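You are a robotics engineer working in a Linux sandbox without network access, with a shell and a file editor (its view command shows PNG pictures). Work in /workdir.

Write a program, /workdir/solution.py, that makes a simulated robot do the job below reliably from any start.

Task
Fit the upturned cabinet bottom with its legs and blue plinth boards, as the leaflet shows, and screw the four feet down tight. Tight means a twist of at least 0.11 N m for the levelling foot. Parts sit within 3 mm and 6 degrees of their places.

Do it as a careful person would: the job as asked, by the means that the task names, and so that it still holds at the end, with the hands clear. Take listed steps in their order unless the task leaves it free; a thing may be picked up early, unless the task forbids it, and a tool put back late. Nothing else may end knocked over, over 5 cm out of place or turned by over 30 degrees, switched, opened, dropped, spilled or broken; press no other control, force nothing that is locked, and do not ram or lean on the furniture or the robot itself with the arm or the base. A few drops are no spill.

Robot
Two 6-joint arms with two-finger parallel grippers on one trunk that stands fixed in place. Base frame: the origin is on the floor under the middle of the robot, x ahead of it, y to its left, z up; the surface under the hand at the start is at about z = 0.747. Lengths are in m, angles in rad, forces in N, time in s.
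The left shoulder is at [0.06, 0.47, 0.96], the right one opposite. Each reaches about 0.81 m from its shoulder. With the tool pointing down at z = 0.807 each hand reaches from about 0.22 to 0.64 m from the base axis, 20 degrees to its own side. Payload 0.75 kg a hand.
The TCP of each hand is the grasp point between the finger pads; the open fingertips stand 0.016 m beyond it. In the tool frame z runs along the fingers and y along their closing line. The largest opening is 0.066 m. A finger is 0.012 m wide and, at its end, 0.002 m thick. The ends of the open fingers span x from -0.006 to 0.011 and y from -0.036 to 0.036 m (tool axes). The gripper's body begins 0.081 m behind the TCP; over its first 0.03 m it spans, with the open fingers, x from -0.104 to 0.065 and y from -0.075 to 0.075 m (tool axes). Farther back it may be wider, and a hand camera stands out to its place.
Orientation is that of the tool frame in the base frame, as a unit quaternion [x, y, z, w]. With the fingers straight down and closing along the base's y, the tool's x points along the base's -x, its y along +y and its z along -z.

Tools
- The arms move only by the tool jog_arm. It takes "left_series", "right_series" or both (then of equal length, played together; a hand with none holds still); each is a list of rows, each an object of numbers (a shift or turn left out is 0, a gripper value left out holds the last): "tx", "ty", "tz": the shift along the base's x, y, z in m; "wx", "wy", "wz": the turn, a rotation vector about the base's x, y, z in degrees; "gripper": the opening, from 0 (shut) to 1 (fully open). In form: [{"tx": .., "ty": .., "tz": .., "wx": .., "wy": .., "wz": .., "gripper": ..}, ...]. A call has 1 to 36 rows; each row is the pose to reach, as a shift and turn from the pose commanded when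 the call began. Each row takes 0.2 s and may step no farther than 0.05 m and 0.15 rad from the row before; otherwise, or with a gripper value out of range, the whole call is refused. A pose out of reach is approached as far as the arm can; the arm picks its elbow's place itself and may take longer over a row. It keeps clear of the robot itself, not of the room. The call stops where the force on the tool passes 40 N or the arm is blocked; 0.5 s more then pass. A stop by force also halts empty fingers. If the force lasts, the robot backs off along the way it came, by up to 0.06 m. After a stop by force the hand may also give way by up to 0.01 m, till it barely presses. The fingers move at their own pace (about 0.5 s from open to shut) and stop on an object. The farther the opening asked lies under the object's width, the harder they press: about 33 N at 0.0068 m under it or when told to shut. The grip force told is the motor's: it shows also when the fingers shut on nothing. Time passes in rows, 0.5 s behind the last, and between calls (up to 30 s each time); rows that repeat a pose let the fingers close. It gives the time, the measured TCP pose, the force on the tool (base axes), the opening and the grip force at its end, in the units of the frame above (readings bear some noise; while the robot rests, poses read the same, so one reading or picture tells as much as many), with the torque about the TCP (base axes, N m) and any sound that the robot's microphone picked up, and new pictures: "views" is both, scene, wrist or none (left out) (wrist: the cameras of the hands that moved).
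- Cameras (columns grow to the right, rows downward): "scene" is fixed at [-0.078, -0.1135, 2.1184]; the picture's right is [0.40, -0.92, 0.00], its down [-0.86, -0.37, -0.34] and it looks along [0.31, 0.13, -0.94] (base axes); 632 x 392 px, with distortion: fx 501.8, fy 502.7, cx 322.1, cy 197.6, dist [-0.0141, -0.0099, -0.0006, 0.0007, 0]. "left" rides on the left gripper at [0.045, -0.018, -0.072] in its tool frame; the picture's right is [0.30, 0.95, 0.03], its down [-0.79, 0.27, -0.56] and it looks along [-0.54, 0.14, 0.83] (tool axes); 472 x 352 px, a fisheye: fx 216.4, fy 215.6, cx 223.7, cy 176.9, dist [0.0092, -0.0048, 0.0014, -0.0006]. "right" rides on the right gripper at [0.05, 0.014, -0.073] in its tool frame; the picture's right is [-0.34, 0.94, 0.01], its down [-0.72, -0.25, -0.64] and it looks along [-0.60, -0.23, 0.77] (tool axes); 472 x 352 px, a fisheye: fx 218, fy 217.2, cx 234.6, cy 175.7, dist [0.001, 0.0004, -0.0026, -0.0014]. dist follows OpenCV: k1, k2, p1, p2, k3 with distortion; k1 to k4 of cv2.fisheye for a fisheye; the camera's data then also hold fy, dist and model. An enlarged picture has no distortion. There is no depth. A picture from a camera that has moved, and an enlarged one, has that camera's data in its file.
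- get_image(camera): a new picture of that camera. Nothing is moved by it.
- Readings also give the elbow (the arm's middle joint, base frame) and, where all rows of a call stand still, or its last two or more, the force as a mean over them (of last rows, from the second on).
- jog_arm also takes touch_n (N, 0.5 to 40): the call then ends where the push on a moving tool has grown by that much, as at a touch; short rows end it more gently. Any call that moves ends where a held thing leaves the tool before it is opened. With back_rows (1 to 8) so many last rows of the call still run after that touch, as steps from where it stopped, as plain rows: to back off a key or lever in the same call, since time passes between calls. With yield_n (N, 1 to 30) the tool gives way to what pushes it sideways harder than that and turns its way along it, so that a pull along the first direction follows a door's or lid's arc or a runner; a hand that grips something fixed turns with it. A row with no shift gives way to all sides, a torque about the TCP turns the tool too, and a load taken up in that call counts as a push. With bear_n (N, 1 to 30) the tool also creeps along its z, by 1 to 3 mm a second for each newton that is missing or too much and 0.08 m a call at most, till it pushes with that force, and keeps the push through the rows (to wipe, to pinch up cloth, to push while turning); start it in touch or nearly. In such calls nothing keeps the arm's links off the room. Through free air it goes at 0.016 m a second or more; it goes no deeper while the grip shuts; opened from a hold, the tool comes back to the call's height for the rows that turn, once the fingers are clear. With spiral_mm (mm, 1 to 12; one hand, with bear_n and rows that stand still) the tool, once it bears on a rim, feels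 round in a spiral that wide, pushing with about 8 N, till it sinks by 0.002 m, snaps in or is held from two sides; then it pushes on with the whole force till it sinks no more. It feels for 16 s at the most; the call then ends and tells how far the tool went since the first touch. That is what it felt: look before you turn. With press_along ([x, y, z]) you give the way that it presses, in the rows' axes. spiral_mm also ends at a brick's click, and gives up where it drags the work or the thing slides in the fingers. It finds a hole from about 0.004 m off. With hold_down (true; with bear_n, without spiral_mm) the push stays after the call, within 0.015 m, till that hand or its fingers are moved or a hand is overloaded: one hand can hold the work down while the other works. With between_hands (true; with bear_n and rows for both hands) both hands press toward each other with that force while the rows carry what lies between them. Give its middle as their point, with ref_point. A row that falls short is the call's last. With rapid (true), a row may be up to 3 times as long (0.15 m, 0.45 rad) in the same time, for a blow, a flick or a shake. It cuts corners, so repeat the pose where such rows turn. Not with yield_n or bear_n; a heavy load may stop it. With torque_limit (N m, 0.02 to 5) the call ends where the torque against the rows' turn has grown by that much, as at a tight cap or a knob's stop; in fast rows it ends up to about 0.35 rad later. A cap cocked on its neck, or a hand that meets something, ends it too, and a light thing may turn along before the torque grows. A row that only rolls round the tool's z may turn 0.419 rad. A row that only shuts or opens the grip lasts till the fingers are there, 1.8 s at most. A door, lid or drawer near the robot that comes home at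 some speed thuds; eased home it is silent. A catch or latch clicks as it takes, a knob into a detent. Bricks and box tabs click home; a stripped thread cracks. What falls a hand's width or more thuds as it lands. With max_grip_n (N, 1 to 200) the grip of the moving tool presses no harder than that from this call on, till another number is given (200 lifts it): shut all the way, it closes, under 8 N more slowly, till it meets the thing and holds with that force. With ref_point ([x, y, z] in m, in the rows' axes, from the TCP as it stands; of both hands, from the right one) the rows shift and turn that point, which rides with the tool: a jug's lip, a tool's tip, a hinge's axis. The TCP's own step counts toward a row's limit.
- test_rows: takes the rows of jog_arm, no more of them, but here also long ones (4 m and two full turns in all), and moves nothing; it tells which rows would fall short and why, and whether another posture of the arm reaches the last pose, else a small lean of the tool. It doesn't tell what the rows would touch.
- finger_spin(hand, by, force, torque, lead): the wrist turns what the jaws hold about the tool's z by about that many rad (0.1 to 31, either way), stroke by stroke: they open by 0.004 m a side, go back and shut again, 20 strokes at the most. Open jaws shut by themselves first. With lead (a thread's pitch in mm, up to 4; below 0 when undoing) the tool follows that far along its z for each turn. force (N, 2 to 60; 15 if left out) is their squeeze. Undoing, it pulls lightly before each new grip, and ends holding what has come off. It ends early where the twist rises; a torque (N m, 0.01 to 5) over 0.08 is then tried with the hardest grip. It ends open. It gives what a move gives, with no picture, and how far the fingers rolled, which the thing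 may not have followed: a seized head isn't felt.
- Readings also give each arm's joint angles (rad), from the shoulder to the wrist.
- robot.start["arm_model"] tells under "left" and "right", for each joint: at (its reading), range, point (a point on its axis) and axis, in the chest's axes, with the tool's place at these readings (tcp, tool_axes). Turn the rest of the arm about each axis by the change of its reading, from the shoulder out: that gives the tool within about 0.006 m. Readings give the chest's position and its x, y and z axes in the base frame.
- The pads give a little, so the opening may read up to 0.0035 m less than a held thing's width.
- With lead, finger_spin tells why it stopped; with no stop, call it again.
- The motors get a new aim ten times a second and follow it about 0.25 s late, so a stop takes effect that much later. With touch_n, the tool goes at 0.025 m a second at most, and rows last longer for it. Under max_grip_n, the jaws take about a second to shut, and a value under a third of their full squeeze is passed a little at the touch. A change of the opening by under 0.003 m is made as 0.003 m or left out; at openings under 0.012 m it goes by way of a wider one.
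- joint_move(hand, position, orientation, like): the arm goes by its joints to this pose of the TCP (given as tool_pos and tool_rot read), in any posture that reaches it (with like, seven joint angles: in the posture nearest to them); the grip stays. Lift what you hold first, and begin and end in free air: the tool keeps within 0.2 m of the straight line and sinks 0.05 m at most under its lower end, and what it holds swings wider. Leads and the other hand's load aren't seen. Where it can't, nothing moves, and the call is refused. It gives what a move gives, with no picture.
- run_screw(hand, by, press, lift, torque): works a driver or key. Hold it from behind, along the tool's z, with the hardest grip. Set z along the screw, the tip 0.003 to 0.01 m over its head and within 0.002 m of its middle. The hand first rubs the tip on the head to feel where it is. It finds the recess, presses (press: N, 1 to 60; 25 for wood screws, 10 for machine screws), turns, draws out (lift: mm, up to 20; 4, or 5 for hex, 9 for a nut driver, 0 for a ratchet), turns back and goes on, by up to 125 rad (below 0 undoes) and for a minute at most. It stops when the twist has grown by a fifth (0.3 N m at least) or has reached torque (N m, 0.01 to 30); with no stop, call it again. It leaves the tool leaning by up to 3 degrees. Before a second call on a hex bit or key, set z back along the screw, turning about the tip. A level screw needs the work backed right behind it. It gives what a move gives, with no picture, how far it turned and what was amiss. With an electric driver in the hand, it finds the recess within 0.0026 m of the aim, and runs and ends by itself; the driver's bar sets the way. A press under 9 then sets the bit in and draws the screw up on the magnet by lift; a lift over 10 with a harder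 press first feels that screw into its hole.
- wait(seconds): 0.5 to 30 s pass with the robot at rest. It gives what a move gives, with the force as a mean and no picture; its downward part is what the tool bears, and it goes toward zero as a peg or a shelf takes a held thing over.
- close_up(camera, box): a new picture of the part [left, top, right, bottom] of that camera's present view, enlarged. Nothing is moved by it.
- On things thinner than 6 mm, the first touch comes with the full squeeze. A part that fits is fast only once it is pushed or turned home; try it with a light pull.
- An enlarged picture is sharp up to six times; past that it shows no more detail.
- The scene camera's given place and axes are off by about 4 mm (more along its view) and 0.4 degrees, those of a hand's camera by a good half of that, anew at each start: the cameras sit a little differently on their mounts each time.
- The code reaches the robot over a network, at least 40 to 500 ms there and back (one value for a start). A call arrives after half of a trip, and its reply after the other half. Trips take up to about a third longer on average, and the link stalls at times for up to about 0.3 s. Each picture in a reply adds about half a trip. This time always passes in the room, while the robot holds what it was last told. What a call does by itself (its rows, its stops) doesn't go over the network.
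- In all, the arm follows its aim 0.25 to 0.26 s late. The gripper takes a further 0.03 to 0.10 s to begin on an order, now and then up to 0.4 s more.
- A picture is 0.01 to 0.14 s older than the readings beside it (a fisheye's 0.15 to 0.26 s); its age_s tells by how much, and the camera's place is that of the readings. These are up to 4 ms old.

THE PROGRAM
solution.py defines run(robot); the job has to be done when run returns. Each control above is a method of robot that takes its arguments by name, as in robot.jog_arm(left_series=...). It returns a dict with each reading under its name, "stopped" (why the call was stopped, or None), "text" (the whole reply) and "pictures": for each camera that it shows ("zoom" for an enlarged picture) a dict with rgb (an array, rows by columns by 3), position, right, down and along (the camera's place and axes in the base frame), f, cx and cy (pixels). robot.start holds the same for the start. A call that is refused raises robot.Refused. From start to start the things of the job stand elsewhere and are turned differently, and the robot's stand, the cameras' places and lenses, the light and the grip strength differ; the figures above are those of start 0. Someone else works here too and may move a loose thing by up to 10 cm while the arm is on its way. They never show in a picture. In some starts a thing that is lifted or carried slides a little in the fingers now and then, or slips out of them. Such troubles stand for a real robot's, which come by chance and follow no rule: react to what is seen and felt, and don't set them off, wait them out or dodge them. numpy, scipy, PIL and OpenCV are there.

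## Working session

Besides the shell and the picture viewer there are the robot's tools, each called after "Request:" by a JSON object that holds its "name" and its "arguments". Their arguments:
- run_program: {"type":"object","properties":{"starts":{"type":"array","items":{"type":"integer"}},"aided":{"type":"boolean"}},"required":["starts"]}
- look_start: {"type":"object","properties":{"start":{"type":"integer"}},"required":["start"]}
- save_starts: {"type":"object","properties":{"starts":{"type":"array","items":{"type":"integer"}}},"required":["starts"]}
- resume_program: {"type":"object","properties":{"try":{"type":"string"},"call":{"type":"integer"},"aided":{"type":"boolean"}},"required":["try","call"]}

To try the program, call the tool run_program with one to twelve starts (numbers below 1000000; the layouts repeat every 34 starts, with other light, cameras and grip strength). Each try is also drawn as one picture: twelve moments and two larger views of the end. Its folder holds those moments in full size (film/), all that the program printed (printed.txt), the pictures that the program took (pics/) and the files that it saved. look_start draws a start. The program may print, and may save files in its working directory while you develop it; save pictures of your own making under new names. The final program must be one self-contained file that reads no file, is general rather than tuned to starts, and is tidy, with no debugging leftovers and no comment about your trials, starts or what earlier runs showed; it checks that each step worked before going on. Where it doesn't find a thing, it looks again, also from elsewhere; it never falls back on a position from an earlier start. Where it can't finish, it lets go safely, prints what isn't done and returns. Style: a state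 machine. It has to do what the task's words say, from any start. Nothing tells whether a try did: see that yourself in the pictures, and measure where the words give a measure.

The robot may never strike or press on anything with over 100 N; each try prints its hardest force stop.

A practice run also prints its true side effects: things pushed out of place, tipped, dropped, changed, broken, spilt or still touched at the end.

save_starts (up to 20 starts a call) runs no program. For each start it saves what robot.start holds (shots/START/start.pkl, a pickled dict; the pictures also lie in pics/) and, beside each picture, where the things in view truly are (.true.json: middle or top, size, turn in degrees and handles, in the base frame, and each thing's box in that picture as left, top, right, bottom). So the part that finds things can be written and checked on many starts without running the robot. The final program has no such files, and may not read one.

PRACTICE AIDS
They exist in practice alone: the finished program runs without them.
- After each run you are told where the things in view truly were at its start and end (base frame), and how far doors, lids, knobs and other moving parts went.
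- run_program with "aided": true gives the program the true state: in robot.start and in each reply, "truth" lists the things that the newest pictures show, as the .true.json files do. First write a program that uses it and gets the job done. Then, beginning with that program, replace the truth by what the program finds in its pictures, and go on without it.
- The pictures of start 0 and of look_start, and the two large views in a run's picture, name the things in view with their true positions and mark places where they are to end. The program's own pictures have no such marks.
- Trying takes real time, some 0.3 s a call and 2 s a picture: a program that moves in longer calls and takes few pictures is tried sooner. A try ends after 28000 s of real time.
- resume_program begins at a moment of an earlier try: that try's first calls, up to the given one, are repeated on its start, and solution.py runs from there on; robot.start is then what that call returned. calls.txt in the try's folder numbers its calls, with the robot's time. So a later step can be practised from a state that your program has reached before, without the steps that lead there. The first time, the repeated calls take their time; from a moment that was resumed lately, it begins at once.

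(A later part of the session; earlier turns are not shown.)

```bash
cd /workdir; ls; wc -l src/*.py *.py; cat src/a_geom.py src/b_shapes.py
```

```text
__pycache__
camlib.py
devarm.py
devlib.py
devlog.py
dv.py
ex.py
lg.py
pics
runs
sh.py
shots
solution.py
src
start0
tmp
tr.py
  167 src/a_geom.py
  187 src/b_shapes.py
  217 src/c_vision.py
  130 src/d_kin.py
  184 src/e_arm.py
  171 src/f_plan.py
   53 camlib.py
   35 devarm.py
   30 devlib.py
   21 devlog.py
   27 dv.py
  235 ex.py
   12 lg.py
    8 sh.py
   31 solution.py
    7 tr.py
 1515 total
import itertools

import cv2
import numpy as np
from scipy.optimize import least_squares
from scipy.spatial.transform import Rotation

MM = 1e-3
DEG = np.pi / 180
X, Y, Z = np.eye(3)


# ---------------------------------------------------------------- geometry

def rot(vector):
    return Rotation.from_rotvec(vector).as_matrix()


def rotvec(matrix):
    return Rotation.from_matrix(matrix).as_rotvec()


def norm(v):
    return np.linalg.norm(v, axis=-1)


def unit(v):
    return v / (norm(v)[..., None] + 1e-12)


def pose(R=np.eye(3), t=(0, 0, 0)):
    """Rigid transform(s) as 4 x 4 matrices."""
    R, t = np.asarray(R, float), np.asarray(t, float)
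    T = np.zeros(np.broadcast_shapes(R.shape[:-2], t.shape[:-1]) + (4, 4))
    T[..., :3, :3], T[..., :3, 3], T[..., 3, 3] = R, t, 1
    return T


def shift(t):
    return pose(t=t)


def turn(vector):
    return pose(rot(vector))


def inv(T):
    R = np.swapaxes(T[..., :3, :3], -1, -2)
    return pose(R, -(R @ T[..., :3, 3:])[..., 0])


def apply(T, points):
    return points @ np.swapaxes(T[..., :3, :3], -1, -2) + T[..., None, :3, 3]


def at(T, point):
    return T[..., :3, :3] @ np.asarray(point, float) + T[..., :3, 3]


def nudge(T, step, pivot=None):
    """T shifted by step[:3] and turned by step[3:] about the pivot (world axes)."""
    step = np.asarray(step, float)
    pivot = T[..., :3, 3] if pivot is None else pivot
    Q = rot(step[..., 3:])
    arm = (Q @ (T[..., :3, 3] - pivot)[..., None])[..., 0]
    return pose(Q @ T[..., :3, :3], pivot + arm + step[..., :3])


def gap(A, B, pivot=None):
    """The step for which nudge(A, step, pivot) is B."""
    pivot = A[..., :3, 3] if pivot is None else pivot
    D = B @ inv(A)
    moved = (D[..., :3, :3] @ pivot[..., None])[..., 0] + D[..., :3, 3]
    return np.concatenate([moved - pivot, rotvec(D[..., :3, :3])], -1)


def covariance(shifts, turns, axes=np.eye(3)):
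    """Of a step with these standard deviations along and about the given axes."""
    root = np.kron(np.eye(2), axes) * np.r_[np.broadcast_to(shifts, 3), np.broadcast_to(turns, 3)]
    return root @ root.T


def skew(v):
    return np.cross(np.eye(3), v)


def angle_between(a, b):
    return np.arccos(np.clip((unit(a) * unit(b)).sum(-1), -1, 1))


def align(a, b):
    """The smallest rotation vector that turns direction a into b."""
    return unit(np.cross(a, b)) * angle_between(a, b)


def heading(v):
    return np.arctan2(v[..., 1], v[..., 0])


def wrap(angle, period=2 * np.pi):
    return (angle + period / 2) % period - period / 2


class Solids:
    """Boxes and upright cylinders, each given by a pose and half sizes."""

    def __init__(self, T=(), half=(), is_round=()):
        self.T = np.reshape(np.asarray(T, float), (-1, 4, 4))
        self.half = np.reshape(np.asarray(half, float), (-1, 3))
        self.is_round = np.asarray(is_round, bool)

    @staticmethod
    def box(low, high, is_round=False):
        low, high = np.asarray(low, float), np.asarray(high, float)
        return Solids(shift((low + high) / 2), abs(high - low) / 2, [is_round])

    def __add__(self, other):
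        return Solids(np.r_[self.T, other.T], np.r_[self.half, other.half],
                      np.r_[self.is_round, other.is_round])

    def __len__(self):
        return len(self.half)

    def moved(self, T):
        return Solids(T @ self.T, self.half, self.is_round)

    def scaled(self, k):
        return Solids(pose(self.T[:, :3, :3], self.T[:, :3, 3] * k), self.half * k, self.is_round)

    def near(self, point, radius):
        keep = self.distances(np.reshape(point, (1, 3)))[:, 0] < radius
        return Solids(self.T[keep], self.half[keep], self.is_round[keep])

    def distances(self, points):
        """Signed distance of every point from every solid."""
        p = apply(inv(self.T), points)
        d = abs(p) - self.half[:, None]
        r = self.is_round
        d[r, :, 0] = np.hypot(p[r, :, 0], p[r, :, 1]) - self.half[r, :1]
        d[r, :, 1] = -1
        return norm(np.maximum(d, 0)) + np.minimum(d.max(-1), 0)

    def distance(self, points):
        if not len(self):
            return np.ones(points.shape[:-1])
        return self.distances(points.reshape(-1, 3)).min(0).reshape(points.shape[:-1])

    def hide(self, eye, points):
        """Which of the points lie behind a solid, as seen from the eye."""
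        if not len(self):
            return np.zeros(len(points), bool)
        back = inv(self.T)
        e = apply(back, eye[None])
        d = apply(back, points) - e
        d[abs(d) < 1e-9] = 1e-9
        h = self.half[:, None]
        a, b = (-h - e) / d, (h - e) / d
        enter, leave = np.minimum(a, b), np.maximum(a, b)
        r = self.is_round
        if r.any():
            dd = (d[r, :, :2] ** 2).sum(-1)
            mid = -(d[r, :, :2] * e[r, :, :2]).sum(-1) / dd
            disc = mid ** 2 - ((e[r, :, :2] ** 2).sum(-1) - h[r, :, 0] ** 2) / dd
            root = np.where(disc > 0, np.sqrt(abs(disc)), -1)
            enter[r, :, :2], leave[r, :, :2] = (mid - root)[..., None], (mid + root)[..., None]
        enter, leave = enter.max(-1), leave.min(-1)
        return ((enter < leave) & (leave > 0) & (enter < 1)).any(0)


# ---------------------------------------------------------------- models of the kit

DARK, GREY, BLUE, PLY, WHITE, ANY = range(6)

# The kit's proportions in millimetres. Its true size is measured at run time.
DIM = dict(
    panel_x=135.15, panel_y=88.2, panel_z=16.0, leg_x=75.0, leg_y=38.15, dowel_x=16.0, hole_r=3.93,
    flange_x=22.95, flange_y=19.98, flange_z=2.8, cup=16.8, cup_in=13.46, cup_z=25.1, floor_z=3.0,
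    dowel_r=3.6, dowel_z=11.0,
    leg=12.88, leg_z=69.85, bore_r=8.3,
    foot_r=21.03, lobe=0.62, foot_z=11.8, disc_r=14.73, stem_r=7.0, stem_z=14.1,
    long_x=126.75, board=5.98, board_z=69.7, groove_x=112.1, groove=6.5, groove_y=2.1,
    collar_y=30.08, collar=17.18, collar_in=13.91, collar_low=37.9, collar_high=49.6,
    short_x=64.95)
LOBES = 14


class Shape:
    """A rigid model: its solids, points along its edges and points on its faces.

    An edge row holds point, tangent, the normals of the two faces and whether it
    only shows as an outline. A face row holds point, normal and material."""

    def __init__(self, solids=Solids(), edges=np.zeros((0, 13)), faces=np.zeros((0, 7))):
        self.solids, self.edges, self.faces = solids, edges, faces

    def __add__(self, other):
        return Shape(self.solids + other.solids, np.r_[self.edges, other.edges],
                     np.r_[self.faces, other.faces])

    def moved(self, T):
        edges, faces = self.edges.copy(), self.faces.copy()
        for rows, count in ((edges, 4), (faces, 2)):
            for i in range(count):
                rows[:, 3 * i:3 * i + 3] = rows[:, 3 * i:3 * i + 3] @ T[:3, :3].T
            rows[:, :3] += T[:3, 3]
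        return Shape(self.solids.moved(T), edges, faces)

    def scaled(self, k):
        edges, faces = self.edges.copy(), self.faces.copy()
        edges[:, :3] *= k
        faces[:, :3] *= k
        return Shape(self.solids.scaled(k), edges, faces)

    def fused(self):
        """Without the edges and faces that vanish where the solids meet."""
        p, a, b = self.edges[:, :3], self.edges[:, 6:9], self.edges[:, 9:12]
        filled = [self.solids.distance(p + 0.2 * (i * a + j * b)) < 0
                  for i, j in ((1, 1), (1, -1), (-1, 1))]
        square = abs(a).max(1) * abs(b).max(1) - abs((a * b).sum(1)) > 0.999
        keep = ~square | ~np.any(filled, 0)
        free = self.solids.distance(self.faces[:, :3] + 0.3 * self.faces[:, 3:6]) > 0
        return Shape(self.solids, self.edges[keep], self.faces[free])

    @property
    def middle(self):
        return (self.faces[:, :3].min(0) + self.faces[:, :3].max(0)) / 2

    @property
    def points(self):
        return np.r_[self.edges[:, :3], self.faces[:, :3]]


def rows_of(*columns):
    count = len(columns[0])
    return np.hstack([np.broadcast_to(np.asarray(c, float), (count, np.shape(c)[-1] if np.ndim(c) else 1))
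                      for c in columns])


def spaced(a, b, pitch):
    n = max(1, round(abs(b - a) / pitch))
    return a + (b - a) * (np.arange(n) + 0.5) / n


def block(low, high, paint, pitch=2.3):
    """A box; paint gives one material, or those of its -x, +x, -y, +y, -z and +z faces."""
    ends = np.sort([low, high], 0).T
    paint = np.broadcast_to(paint, 6)
    axes = np.eye(3)
    edges, faces = [], []
    for i, j, k in ((0, 1, 2), (1, 2, 0), (2, 0, 1)):
        for a, b in itertools.product((0, 1), repeat=2):
            p = np.outer(spaced(*ends[i], pitch), axes[i]) + ends[j, a] * axes[j] + ends[k, b] * axes[k]
            edges.append(rows_of(p, axes[i], (2 * a - 1) * axes[j], (2 * b - 1) * axes[k], 0))
        for a in (0, 1):
            p = np.array([ends[i, a] * axes[i] + u * axes[j] + v * axes[k]
                          for u in spaced(*ends[j], 2.4 * pitch) for v in spaced(*ends[k], 2.4 * pitch)])
            faces.append(rows_of(p, (2 * a - 1) * axes[i], paint[2 * i + a]))
    return Shape(Solids.box(low, high), np.vstack(edges), np.vstack(faces))


def frame(centre, outer, inner, z0, z1, paint):
    """Four walls round a square opening."""
    walls = Shape()
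    for s in (-1, 1):
        walls += block((s * inner, -outer, z0), (s * outer, outer, z1), paint)
        walls += block((-inner, s * inner, z0), (inner, s * outer, z1), paint)
    return walls.moved(shift(centre))


def outline(radius, count):
    """Points, tangents and outward normals of a closed curve round the z axis."""
    a = (np.arange(count) + 0.5) * 2 * np.pi / count

    def curve(t):
        return np.c_[np.cos(t), np.sin(t), 0 * t] * np.reshape(radius(t) if callable(radius) else radius, (-1, 1))
    tangent = unit(curve(a + 1e-4) - curve(a - 1e-4))
    return curve(a), tangent, np.cross(tangent, Z)


def circle(radius, z, count=24):
    """The edge of a hole or of a patch in a face that looks up."""
    p, tangent, _ = outline(radius, count)
    return Shape(edges=rows_of(p + z * Z, tangent, Z, Z, 0))


def patch(radii, z, normal, paint):
    p = np.vstack([outline(r, max(3, round(1.3 * r)))[0] for r in radii])
    return Shape(faces=rows_of(p + z * Z, normal, paint))


def drum(radius, core, z0, z1, count, rims):
    """The dark side of a cylinder, with a rim at the ends named in rims (-1, 1)."""
    p, tangent, normal = outline(radius, count)
    edges = [rows_of(p + (z1 if s > 0 else z0) * Z, tangent, normal, s * Z, 0) for s in rims]
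    before, after = unit(normal + np.roll(normal, 1, 0)), unit(normal + np.roll(normal, -1, 0))
    edges += [rows_of(p + z * Z, Z, before, after, 1) for z in spaced(z0, z1, 2.3)]
    faces = [rows_of(p[::3] + z * Z, normal[::3], DARK) for z in spaced(z0, z1, 6)]
    return Shape(Solids.box((-core, -core, z0), (core, core, z1), True), np.vstack(edges), np.vstack(faces))


def build_shapes(d):
    """All parts in millimetres, each with its origin on the face that it sits on."""
    panel = block((-d['panel_x'], -d['panel_y'], -d['panel_z']), (d['panel_x'], d['panel_y'], 0),
                  [ANY] * 5 + [WHITE], 4)
    panel.edges = panel.edges[panel.edges[:, 2] > -0.01]
    for i, j, k in itertools.product((-1, 1), repeat=3):
        panel += circle(d['hole_r'], 0, 16).moved(shift((i * d['leg_x'] + k * d['dowel_x'], j * d['leg_y'], 0)))

    socket = block((-d['flange_x'], -d['flange_y'], 0), (d['flange_x'], d['flange_y'], d['flange_z']), DARK)
    socket = (socket + frame((0, 0, 0), d['cup'], d['cup_in'], d['flange_z'], d['cup_z'], DARK)).fused()
    for s in (-1, 1):
        dowel = drum(d['dowel_r'], d['dowel_r'], -d['dowel_z'] + 2, 0, 18, ())
        socket += (dowel + patch([1], -d['dowel_z'], -Z, DARK)).moved(shift(s * d['dowel_x'] * X))

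    leg = block((-d['leg'], -d['leg'], 0), (d['leg'], d['leg'], d['leg_z']), GREY)
    leg.faces = leg.faces[(leg.faces[:, 5] < 0.5) | (norm(leg.faces[:, :2]) > d['bore_r'] + 2)]
    leg += circle(d['bore_r'], d['leg_z'])

    foot = drum(lambda a: d['foot_r'] + d['lobe'] * np.cos(LOBES * a), d['foot_r'] - d['lobe'],
                0, d['foot_z'], 6 * LOBES, (-1, 1))
    foot += drum(d['stem_r'], d['stem_r'], -d['stem_z'], 0, 24, (-1,)) + circle(d['disc_r'], d['foot_z'], 40)
    foot += patch([3, 7, 11], d['foot_z'], Z, GREY) + patch([16], d['foot_z'], Z, DARK)
    foot += patch([11, 16], 0, -Z, DARK) + patch([4], -d['stem_z'], -Z, DARK)

    t, top, paint = d['board'], d['board_z'], [PLY, PLY, BLUE, ANY, PLY, PLY]
    near, far = d['groove_x'] - d['groove'], d['groove_x'] + d['groove']
    long = block((-d['long_x'], -t, 0), (d['long_x'], d['groove_y'], top), paint, 4)
    for x0, x1 in ((-d['long_x'], -far), (-near, near), (far, d['long_x'])):
        long += block((x0, d['groove_y'], 0), (x1, t, top), paint, 4)
    for s in (-1, 1):
        x, y = s * d['leg_x'], d['collar_y']
        long += frame((x, y, 0), d['collar'], d['collar_in'], d['collar_low'], d['collar_high'], DARK)
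        long += block((x - d['collar'], t, d['collar_low']), (x + d['collar'], y - d['collar'], d['collar_high']), DARK)

    short = block((-d['short_x'], -t, 0), (d['short_x'], t, top), [PLY, PLY, BLUE, BLUE, PLY, PLY], 3)
    return dict(panel=panel, socket=socket, leg=leg, foot=foot, long=long.fused(), short=short)


MAT_Z, TABLE_Z = -16, -27.5


def kit_fittings():
    """The kit board with its trays and pegs, in the panel's frame (+y toward the robot)."""
    boxes = [(-380, 380, -140, 190, MAT_Z), (-135, 135, -88, 88, 0),
             (-144, 144, 128, 136, -4), (-144, 144, 154, 162, -4),
             (-221, -179, -86, 162, -2), (-288, -256, -89, 160, 2)]
    boxes += [(i * 110, i * 146, j * 63, j * 99, -2) for i in (-1, 1) for j in (-1, 1)]
    boxes += [(x - 4, x + 4, y - 8, y + 8, 8) for x in (-329, -350) for y in (135, 66, -25, -94)]
    boxes += [(x - 5, x + 5, y - 8, y + 8, 16) for x in (212, 232, 302, 322) for y in (130, -65)]
    return sum((Solids.box((x0, y0, TABLE_Z), (x1, y1, top)) for x0, x1, y0, y1, top in boxes), Solids())


def leaflet():
    return Solids.box((-235, -4, 0), (235, 0, 380)).moved(pose(rot(38 * DEG * X), (0, -150, TABLE_Z)))
```

```bash
cd /workdir; cat src/c_vision.py src/d_kin.py
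```

```text
# ---------------------------------------------------------------- pictures and model fitting

class View:
    """A picture with its camera. T is the camera's pose; blind masks what is of no use."""

    def __init__(self, picture):
        self.rgb = picture['rgb']
        u, _, vt = np.linalg.svd(np.array([picture['right'], picture['down'], picture['along']], float).T)
        self.T = pose(u @ vt, picture['position'])
        self.focal = np.array([picture['f'], picture.get('fy', picture['f'])], float)
        self.centre = np.array([picture['cx'], picture['cy']], float)
        self.fisheye = picture.get('model') == 'fisheye'
        self.dist = picture.get('dist')
        self.size = np.array(self.rgb.shape[1::-1])
        self.tone = cv2.GaussianBlur(self.rgb.astype(np.float32), (0, 0), 0.7)
        self.blind = np.zeros(self.rgb.shape[:2], bool)
        self.fingers = Solids()

    @property
    def eye(self):
        return self.T[:3, 3]

    def _distort(self, xy):
        if self.dist is None:
            return xy
        r2 = (xy ** 2).sum(-1, keepdims=True)
        if self.fisheye:
            return xy * np.polyval(np.r_[self.dist[::-1], 1], r2)
        k1, k2, p1, p2, k3 = self.dist
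        r2 = np.minimum(r2, 1.5)
        swapped = xy[..., ::-1]
        return (xy * np.polyval([k3, k2, k1, 1], r2) + 2 * xy * swapped * [p1, p2]
                + (r2 + 2 * xy ** 2) * [p2, p1])

    def project(self, points):
        p = (points - self.eye) @ self.T[:3, :3]
        if self.fisheye:
            r = norm(p[..., :2]) + 1e-12
            xy = p[..., :2] * (np.minimum(np.arctan2(r, p[..., 2]), 1.7) / r)[..., None]
        else:
            xy = p[..., :2] / np.maximum(p[..., 2:], 1e-4)
        return self.centre + self.focal * self._distort(xy)

    def rays(self, uv):
        seen = (np.asarray(uv, float) - self.centre) / self.focal
        xy = seen
        for _ in range(6):
            xy = xy + seen - self._distort(xy)
        r = norm(xy)[..., None] + 1e-12
        d = (xy * np.sin(r) / r, np.cos(r)) if self.fisheye else (xy, np.ones_like(r))
        return unit(np.concatenate(d, -1)) @ self.T[:3, :3].T

    def on_level(self, uv, z):
        d = self.rays(uv)
        return self.eye + d * ((z - self.eye[2]) / np.minimum(d[..., 2], -1e-3))[..., None]

    def pixel_size(self, point):
        return norm(point - self.eye) / self.focal[0]

    def usable(self, uv, margin=2):
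        inside = ((uv >= margin) & (uv <= self.size - 1 - margin)).all(-1)
        ij = np.clip(np.rint(uv), 0, self.size - 1).astype(int)
        return inside & ~self.blind[ij[..., 1], ij[..., 0]]

    def sample(self, image, uv):
        grid = uv.reshape(len(uv), -1, 2).astype(np.float32)
        found = cv2.remap(image, grid, None, cv2.INTER_LINEAR, borderMode=cv2.BORDER_REPLICATE)
        return found.reshape(uv.shape[:-1] + image.shape[2:])


def seen_edges(shape, T, eye, others=Solids()):
    """Indices of the edge points that face the eye and that nothing hides."""
    e = shape.edges
    sight = unit(at(inv(T), eye) - e[:, :3])
    a, b = (sight * e[:, 6:9]).sum(1), (sight * e[:, 9:12]).sum(1)
    across = abs((sight * e[:, 3:6]).sum(1)) < 0.97
    index = np.flatnonzero(across & np.where(e[:, 12] > 0, a * b < 0, np.maximum(a, b) > 0.05))
    lifted = apply(T, e[index, :3] + 0.3 * MM * (e[index, 6:9] + e[index, 9:12]))
    return index[~(shape.solids.moved(T) + others).hide(eye, lifted)]


def seen_faces(shape, T, eye, others=Solids()):
    f = shape.faces
    index = np.flatnonzero((unit(at(inv(T), eye) - f[:, :3]) * f[:, 3:6]).sum(1) > 0.2)
    lifted = apply(T, f[index, :3] + 0.3 * MM * f[index, 3:6])
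    return index[~(shape.solids.moved(T) + others).hide(eye, lifted)]


def edge_lines(view, edges, T):
    """World points, pixels and unit tangents in the picture of edge rows."""
    points = apply(T, edges[:, :3])
    uv = view.project(points)
    ahead = view.project(points + 1e-4 * edges[:, 3:6] @ np.swapaxes(T[..., :3, :3], -1, -2))
    return points, uv, unit(ahead - uv)


def nearest_edges(view, uv, tangent, reach):
    """How far along its normal each point has an edge of the picture, and how clear that is."""
    normal = tangent[:, ::-1] * [-1, 1]
    count = int(np.ceil(reach)) + 2
    steps = np.arange(-count, count + 1)
    grid = (uv[:, None, None] + normal[:, None, None] * steps[:, None, None]
            + tangent[:, None, None] * np.array([-3, -1.5, 0, 1.5, 3])[:, None])
    tones = view.sample(view.tone, grid)
    across = norm((tones[:, 2:] - tones[:, :-2]).mean(2))
    along = norm(tones[:, 1:-1, 3] - tones[:, 1:-1, 1]) * 2 / 3
    contrast = (np.maximum(across - along, 0) / (tones[:, 1:-1].mean((2, 3)) + 20))[:, 1:-1]
    clear = contrast ** 2 / (contrast ** 2 + 0.06 ** 2)
    left, mid, right = across[:, :-2], across[:, 1:-1], across[:, 2:]
    offset = steps[2:-2] + np.clip((right - left) / (2 * np.maximum(2 * mid - left - right, 1e-6)), -0.5, 0.5)
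    clear = clear * (mid >= left) * (mid > right)
    best = (clear * (1 + contrast) * np.exp(-(offset / reach) ** 2)).argmax(1)[:, None]
    return normal, np.take_along_axis(offset, best, 1)[:, 0], np.take_along_axis(clear, best, 1)[:, 0]


class Fit:
    """A fitted pose with the share of its edges that the pictures bear out."""

    def __init__(self, T, score, count, information):
        self.T, self.score, self.count, self.information = T, score, count, information


def refine(shape, T, views, spread, others=Solids(), reaches=(6, 4, 3, 2, 1.5, 1.5), prior=None):
    """Gauss-Newton fit of a shape's edges; spread is the prior pose's covariance about its middle."""
    prior = T if prior is None else prior
    stiffness = np.linalg.inv(spread)
    middle = shape.middle
    score, count, H = 0.0, 0, stiffness
    for step, reach in enumerate(reaches):
        if step % 3 == 0:
            seen = [shape.edges[seen_edges(shape, T, v.eye, others + v.fingers)] for v in views]
        pivot = at(T, middle)
        rows = []
        for view, edges in zip(views, seen):
            points, uv, tangent = edge_lines(view, edges, T)
            ok = view.usable(uv)
            if ok.sum() < 3:
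                continue
            points, uv = points[ok], uv[ok]
            normal, offset, clear = nearest_edges(view, uv, tangent[ok], reach)
            slope = ((view.project(points[:, None] + 1e-5 * np.eye(3)) - uv[:, None]) * normal[:, None]).sum(2) / 1e-5
            rows.append(np.c_[slope, np.cross(points - pivot, slope), offset, clear])
        if not rows:
            return Fit(T, 0.0, 0, stiffness)
        rows = np.vstack(rows)
        J, offset, clear = rows[:, :6], rows[:, 6], rows[:, 7]
        pull = stiffness @ gap(T, prior, pivot)
        delta = np.zeros(6)
        for width in (reach / 2, reach / 3, reach / 3):
            weight = clear / (1 + ((offset - J @ delta) / width) ** 2) ** 2 / (1 + width ** 2) / 4
            H = J.T @ (J * weight[:, None]) + stiffness
            delta = np.linalg.solve(H, J.T @ (weight * offset) + pull)
        T = nudge(T, delta, pivot)
        score, count = np.mean(clear * np.exp(-0.5 * (offset - J @ delta) ** 2)), len(rows)
    return Fit(T, score, count, H)


def edge_maps(view, tolerance):
    """For eight directions: how clear an edge running that way is near each pixel."""
    cache = view.__dict__.setdefault('maps', {})
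    if tolerance not in cache:
        gx, gy = (cv2.Sobel(np.log(view.tone + 20), cv2.CV_32F, i, 1 - i, scale=0.25) for i in (1, 0))
        xx, xy, yy = (cv2.GaussianBlur((a * b).sum(2), (0, 0), 1.0) for a, b in ((gx, gx), (gx, gy), (gy, gy)))
        power = np.hypot(xx - yy, 2 * xy)
        direction = np.arctan2(2 * xy, xx - yy) / 2 + np.pi / 2
        clear = power / (power + 0.07 ** 2)
        kernel = cv2.getStructuringElement(cv2.MORPH_ELLIPSE, (2 * tolerance + 1,) * 2)
        maps = []
        for i in range(8):
            fit = (clear * np.exp(-(wrap(direction - i * np.pi / 8, np.pi) / 0.35) ** 2)).astype(np.float32)
            fit = cv2.GaussianBlur(cv2.dilate(fit, kernel), (0, 0), 0.3 + tolerance / 2)
            maps.append(np.where(view.blind, np.float32(0.25), fit))
        cache[tolerance] = np.pad(np.stack(maps, -1), ((1, 1), (1, 1), (0, 0)), constant_values=0.25)
    return cache[tolerance]


def edge_votes(view, edges, poses, tolerance):
    """For each pose: the summed response of the edge maps under the edge points."""
    _, uv, tangent = edge_lines(view, edges, poses)
    ij = (np.clip(np.rint(uv), -1, view.size) + 1).astype(int)
    bins = np.rint(heading(tangent) * 8 / np.pi).astype(int) % 8
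    return edge_maps(view, tolerance)[ij[..., 1], ij[..., 0], bins].sum(-1)


def thin(rows, count):
    return rows[np.linspace(0, len(rows) - 1, min(count, len(rows))).astype(int)]


def search(shape, T, views, spread, others=Solids(), tries=4000, keep=6):
    """The best fit of a shape among poses scattered round T."""
    rng = np.random.default_rng(0)
    root = np.linalg.cholesky(spread)
    pivot = at(T, shape.middle)
    seen = [thin(shape.edges[seen_edges(shape, T, v.eye, others + v.fingers)], 90) for v in views]
    used = [(v, e) for v, e in zip(views, seen) if len(e) > 3]
    if not used:
        return Fit(T, 0.0, 0, np.linalg.inv(spread))
    steps = rng.normal(size=(tries, 6))
    for tolerance, scatter in ((5, 0.25), (3, 0.1), (2, 0)):
        poses = nudge(T, steps @ root.T, pivot)
        votes = np.concatenate([sum(edge_votes(v, e, poses[i:i + 4000], tolerance) for v, e in used)
                                for i in range(0, len(poses), 4000)]) / sum(len(e) for _, e in used)
        order = np.argsort(0.004 * (steps ** 2).sum(1) - votes)
        if scatter:
            steps = np.repeat(steps[order[:60]], 25, 0)
            steps = steps + scatter * rng.normal(size=steps.shape)
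    marks = thin(shape.edges[:, :3], 12)
    starts, shown = [T], []
    for candidate in poses[order[:400]]:
        uv = views[0].project(apply(candidate, marks))
        if len(starts) <= keep and all(norm(uv - other).mean() > 3 for other in shown):
            starts.append(candidate)
            shown.append(uv)
    fits = [refine(shape, start, views, spread, others, prior=T) for start in starts]
    return max(fits, key=lambda f: f.score - 0.004 * norm(np.linalg.solve(root, gap(T, f.T, pivot))) ** 2)


# ---------------------------------------------------------------- the arms' kinematics

class Chain:
    """One arm. Its angles are heading, shoulder lift, elbow bend, forearm roll, wrist bend and spin."""

    SOFTNESS = np.array([3.2, 3.2, 2.4, 14, 9.5, 14]) * 1e-3

    def __init__(self, model, chest):
        points = np.array(model['point']) + chest
        self.shoulder = points[1]
        self.upper = norm(points[3] - points[1])
        self.fore = norm(points[5] - points[3])
        self.hand = norm(np.array(model['tcp']) + chest - points[5])
        self.reach = self.upper + self.fore - 6 * MM
        self.low = np.array([-2.6, -0.6, 0.0, -1.9, 0.3, -2.95])
        self.high = np.array([2.6, 2.6, 2.6, 1.9, 2.1, 2.95])

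    def wrist(self, T):
        return T[..., :3, 3] - self.hand * T[..., :3, 2]

    def angles(self, T):
        """Inverse kinematics with the elbow up; a pose out of reach gets the stretched arm."""
        w = self.wrist(T) - self.shoulder
        a, b = self.upper, self.fore
        d = np.clip(norm(w), 0.05, a + b - 1e-6)
        head = heading(w)
        bend = np.arccos((d * d - a * a - b * b) / (2 * a * b))
        lift = np.arctan2(w[..., 2], norm(w[..., :2])) + np.arctan2(b * np.sin(bend), a + b * np.cos(bend))
        forearm = rot(head[..., None] * Z) @ rot((bend - lift)[..., None] * Y)
        M = np.swapaxes(forearm, -1, -2) @ T[..., :3, :3]
        pitch = np.arccos(np.clip(M[..., 0, 2], -1, 1))
        roll = np.arctan2(M[..., 1, 2], -M[..., 2, 2])
        spin = np.arctan2(M[..., 0, 1], -M[..., 0, 0])
        return np.stack([head, lift, bend, roll, pitch, spin], -1)

    def links(self, q):
        """The frames at the six joints, their axes, and the tool's pose."""
        q = np.asarray(q, float)
        frames, axes = [], []
        T = shift(self.shoulder)
        for i, (length, axis) in enumerate(((0, Z), (0, -Y), (self.upper, Y), (self.fore, X), (0, Y), (0, X))):
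            T = T @ shift(length * X) @ turn(q[..., i, None] * axis)
            frames.append(T)
            axes.append(T[..., :3, :3] @ axis)
        return np.stack(frames, -3), np.stack(axes, -2), T @ shift(self.hand * X) @ turn(np.pi / 2 * Y)

    def tool(self, q):
        return self.links(q)[2]

    def sag(self, q):
        """How far the arm's own weight pulls each joint from its command."""
        frames, axes, T = self.links(q)
        joints = frames[..., :3, 3]
        masses = ((0.8, 1, (joints[..., 1, :] + joints[..., 2, :]) / 2),
                  (0.6, 2, (joints[..., 2, :] + joints[..., 3, :]) / 2),
                  (0.9, 5, at(T, (-0.01, 0, -0.11))))
        torque = sum(mass * (np.arange(6) <= last) * (np.cross(p[..., None, :] - joints, -9.8 * Z) * axes).sum(-1)
                     for mass, last, p in masses)
        return torque * self.SOFTNESS

    def levers(self, T, point):
        """How a point of the tool moves with each joint."""
        frames, axes, T = self.links(self.angles(T))
        return np.cross(axes, at(T, point) - frames[:, :3, 3])

    def slack(self, T):
        """How far, in metres of reach, a pose lies inside what the arm can do."""
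        q = self.angles(T)
        limits = 0.2 * np.minimum(q - self.low, self.high - q)[..., [0, 1, 3, 4, 5]].min(-1)
        distance = norm(self.wrist(T) - self.shoulder)
        return np.minimum(np.minimum(self.reach - distance, distance - 0.2), limits)


class Calibration:
    """Kalman filter for what lies between an arm's readings and the world that the cameras see.

    The state holds the joints' offsets, the pose of the stand, that of the camera on its
    bracket, and a remainder that only lasts while the arm stays where it is."""

    LASTING = np.r_[0.025, 0.015, 0.015, 0.045, 0.045, 0.04, [7 * MM] * 3, [0.007] * 3, [2 * MM] * 3, [0.005] * 3]
    PASSING = np.array([1.5, 1.5, 2.0, 4.0, 4.0, 5.0]) * 1e-3

    def __init__(self, chain, mount, pivot):
        self.chain, self.mount, self.pivot = chain, mount, pivot
        self.state = np.zeros(24)
        self.spread = np.diag(np.r_[self.LASTING, self.PASSING] ** 2)

    def tool(self, reading, state=None):
        x = self.state if state is None else state
        q = self.chain.angles(reading)
        T = self.chain.tool(q + x[..., :6] + x[..., 18:]) @ inv(self.chain.tool(q)) @ reading
        return nudge(T, x[..., 6:12], self.pivot)

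    def bracket(self, state=None):
        return nudge(self.mount, (self.state if state is None else state)[..., 12:18])

    def camera(self, reading, state=None):
        return self.tool(reading, state) @ self.bracket(state)

    def reading_for(self, T, rounds=4):
        reading = T
        for _ in range(rounds):
            reading = reading @ inv(self.tool(reading)) @ T
        return reading

    def moved(self, joint_change):
        keep = np.r_[np.ones(18), np.full(6, np.exp(-norm(joint_change) / 0.5 - 0.02))]
        self.state = self.state * keep
        self.spread = self.spread * np.outer(keep, keep)
        self.spread[18:, 18:] += np.diag(self.PASSING ** 2 * (1 - keep[18:] ** 2))

    def slope(self, reading, pivot):
        cameras = self.camera(reading, self.state + 1e-5 * np.eye(24))
        return gap(self.camera(reading), cameras, pivot).T / 1e-5

    def doubt(self, reading, pivot):
        """The covariance of where the camera sees a thing at the pivot."""
        H = self.slope(reading, pivot)
        return H @ self.spread @ H.T

    def update(self, reading, camera, noise, pivot):
        start = self.state
        for _ in range(3):
            H = self.slope(reading, pivot)
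            gain = self.spread @ H.T @ np.linalg.inv(H @ self.spread @ H.T + noise)
            self.state = start + gain @ (gap(self.camera(reading), camera, pivot) + H @ (self.state - start))
        self.spread = (np.eye(24) - gain @ H) @ self.spread
        self.spread = (self.spread + self.spread.T) / 2
```

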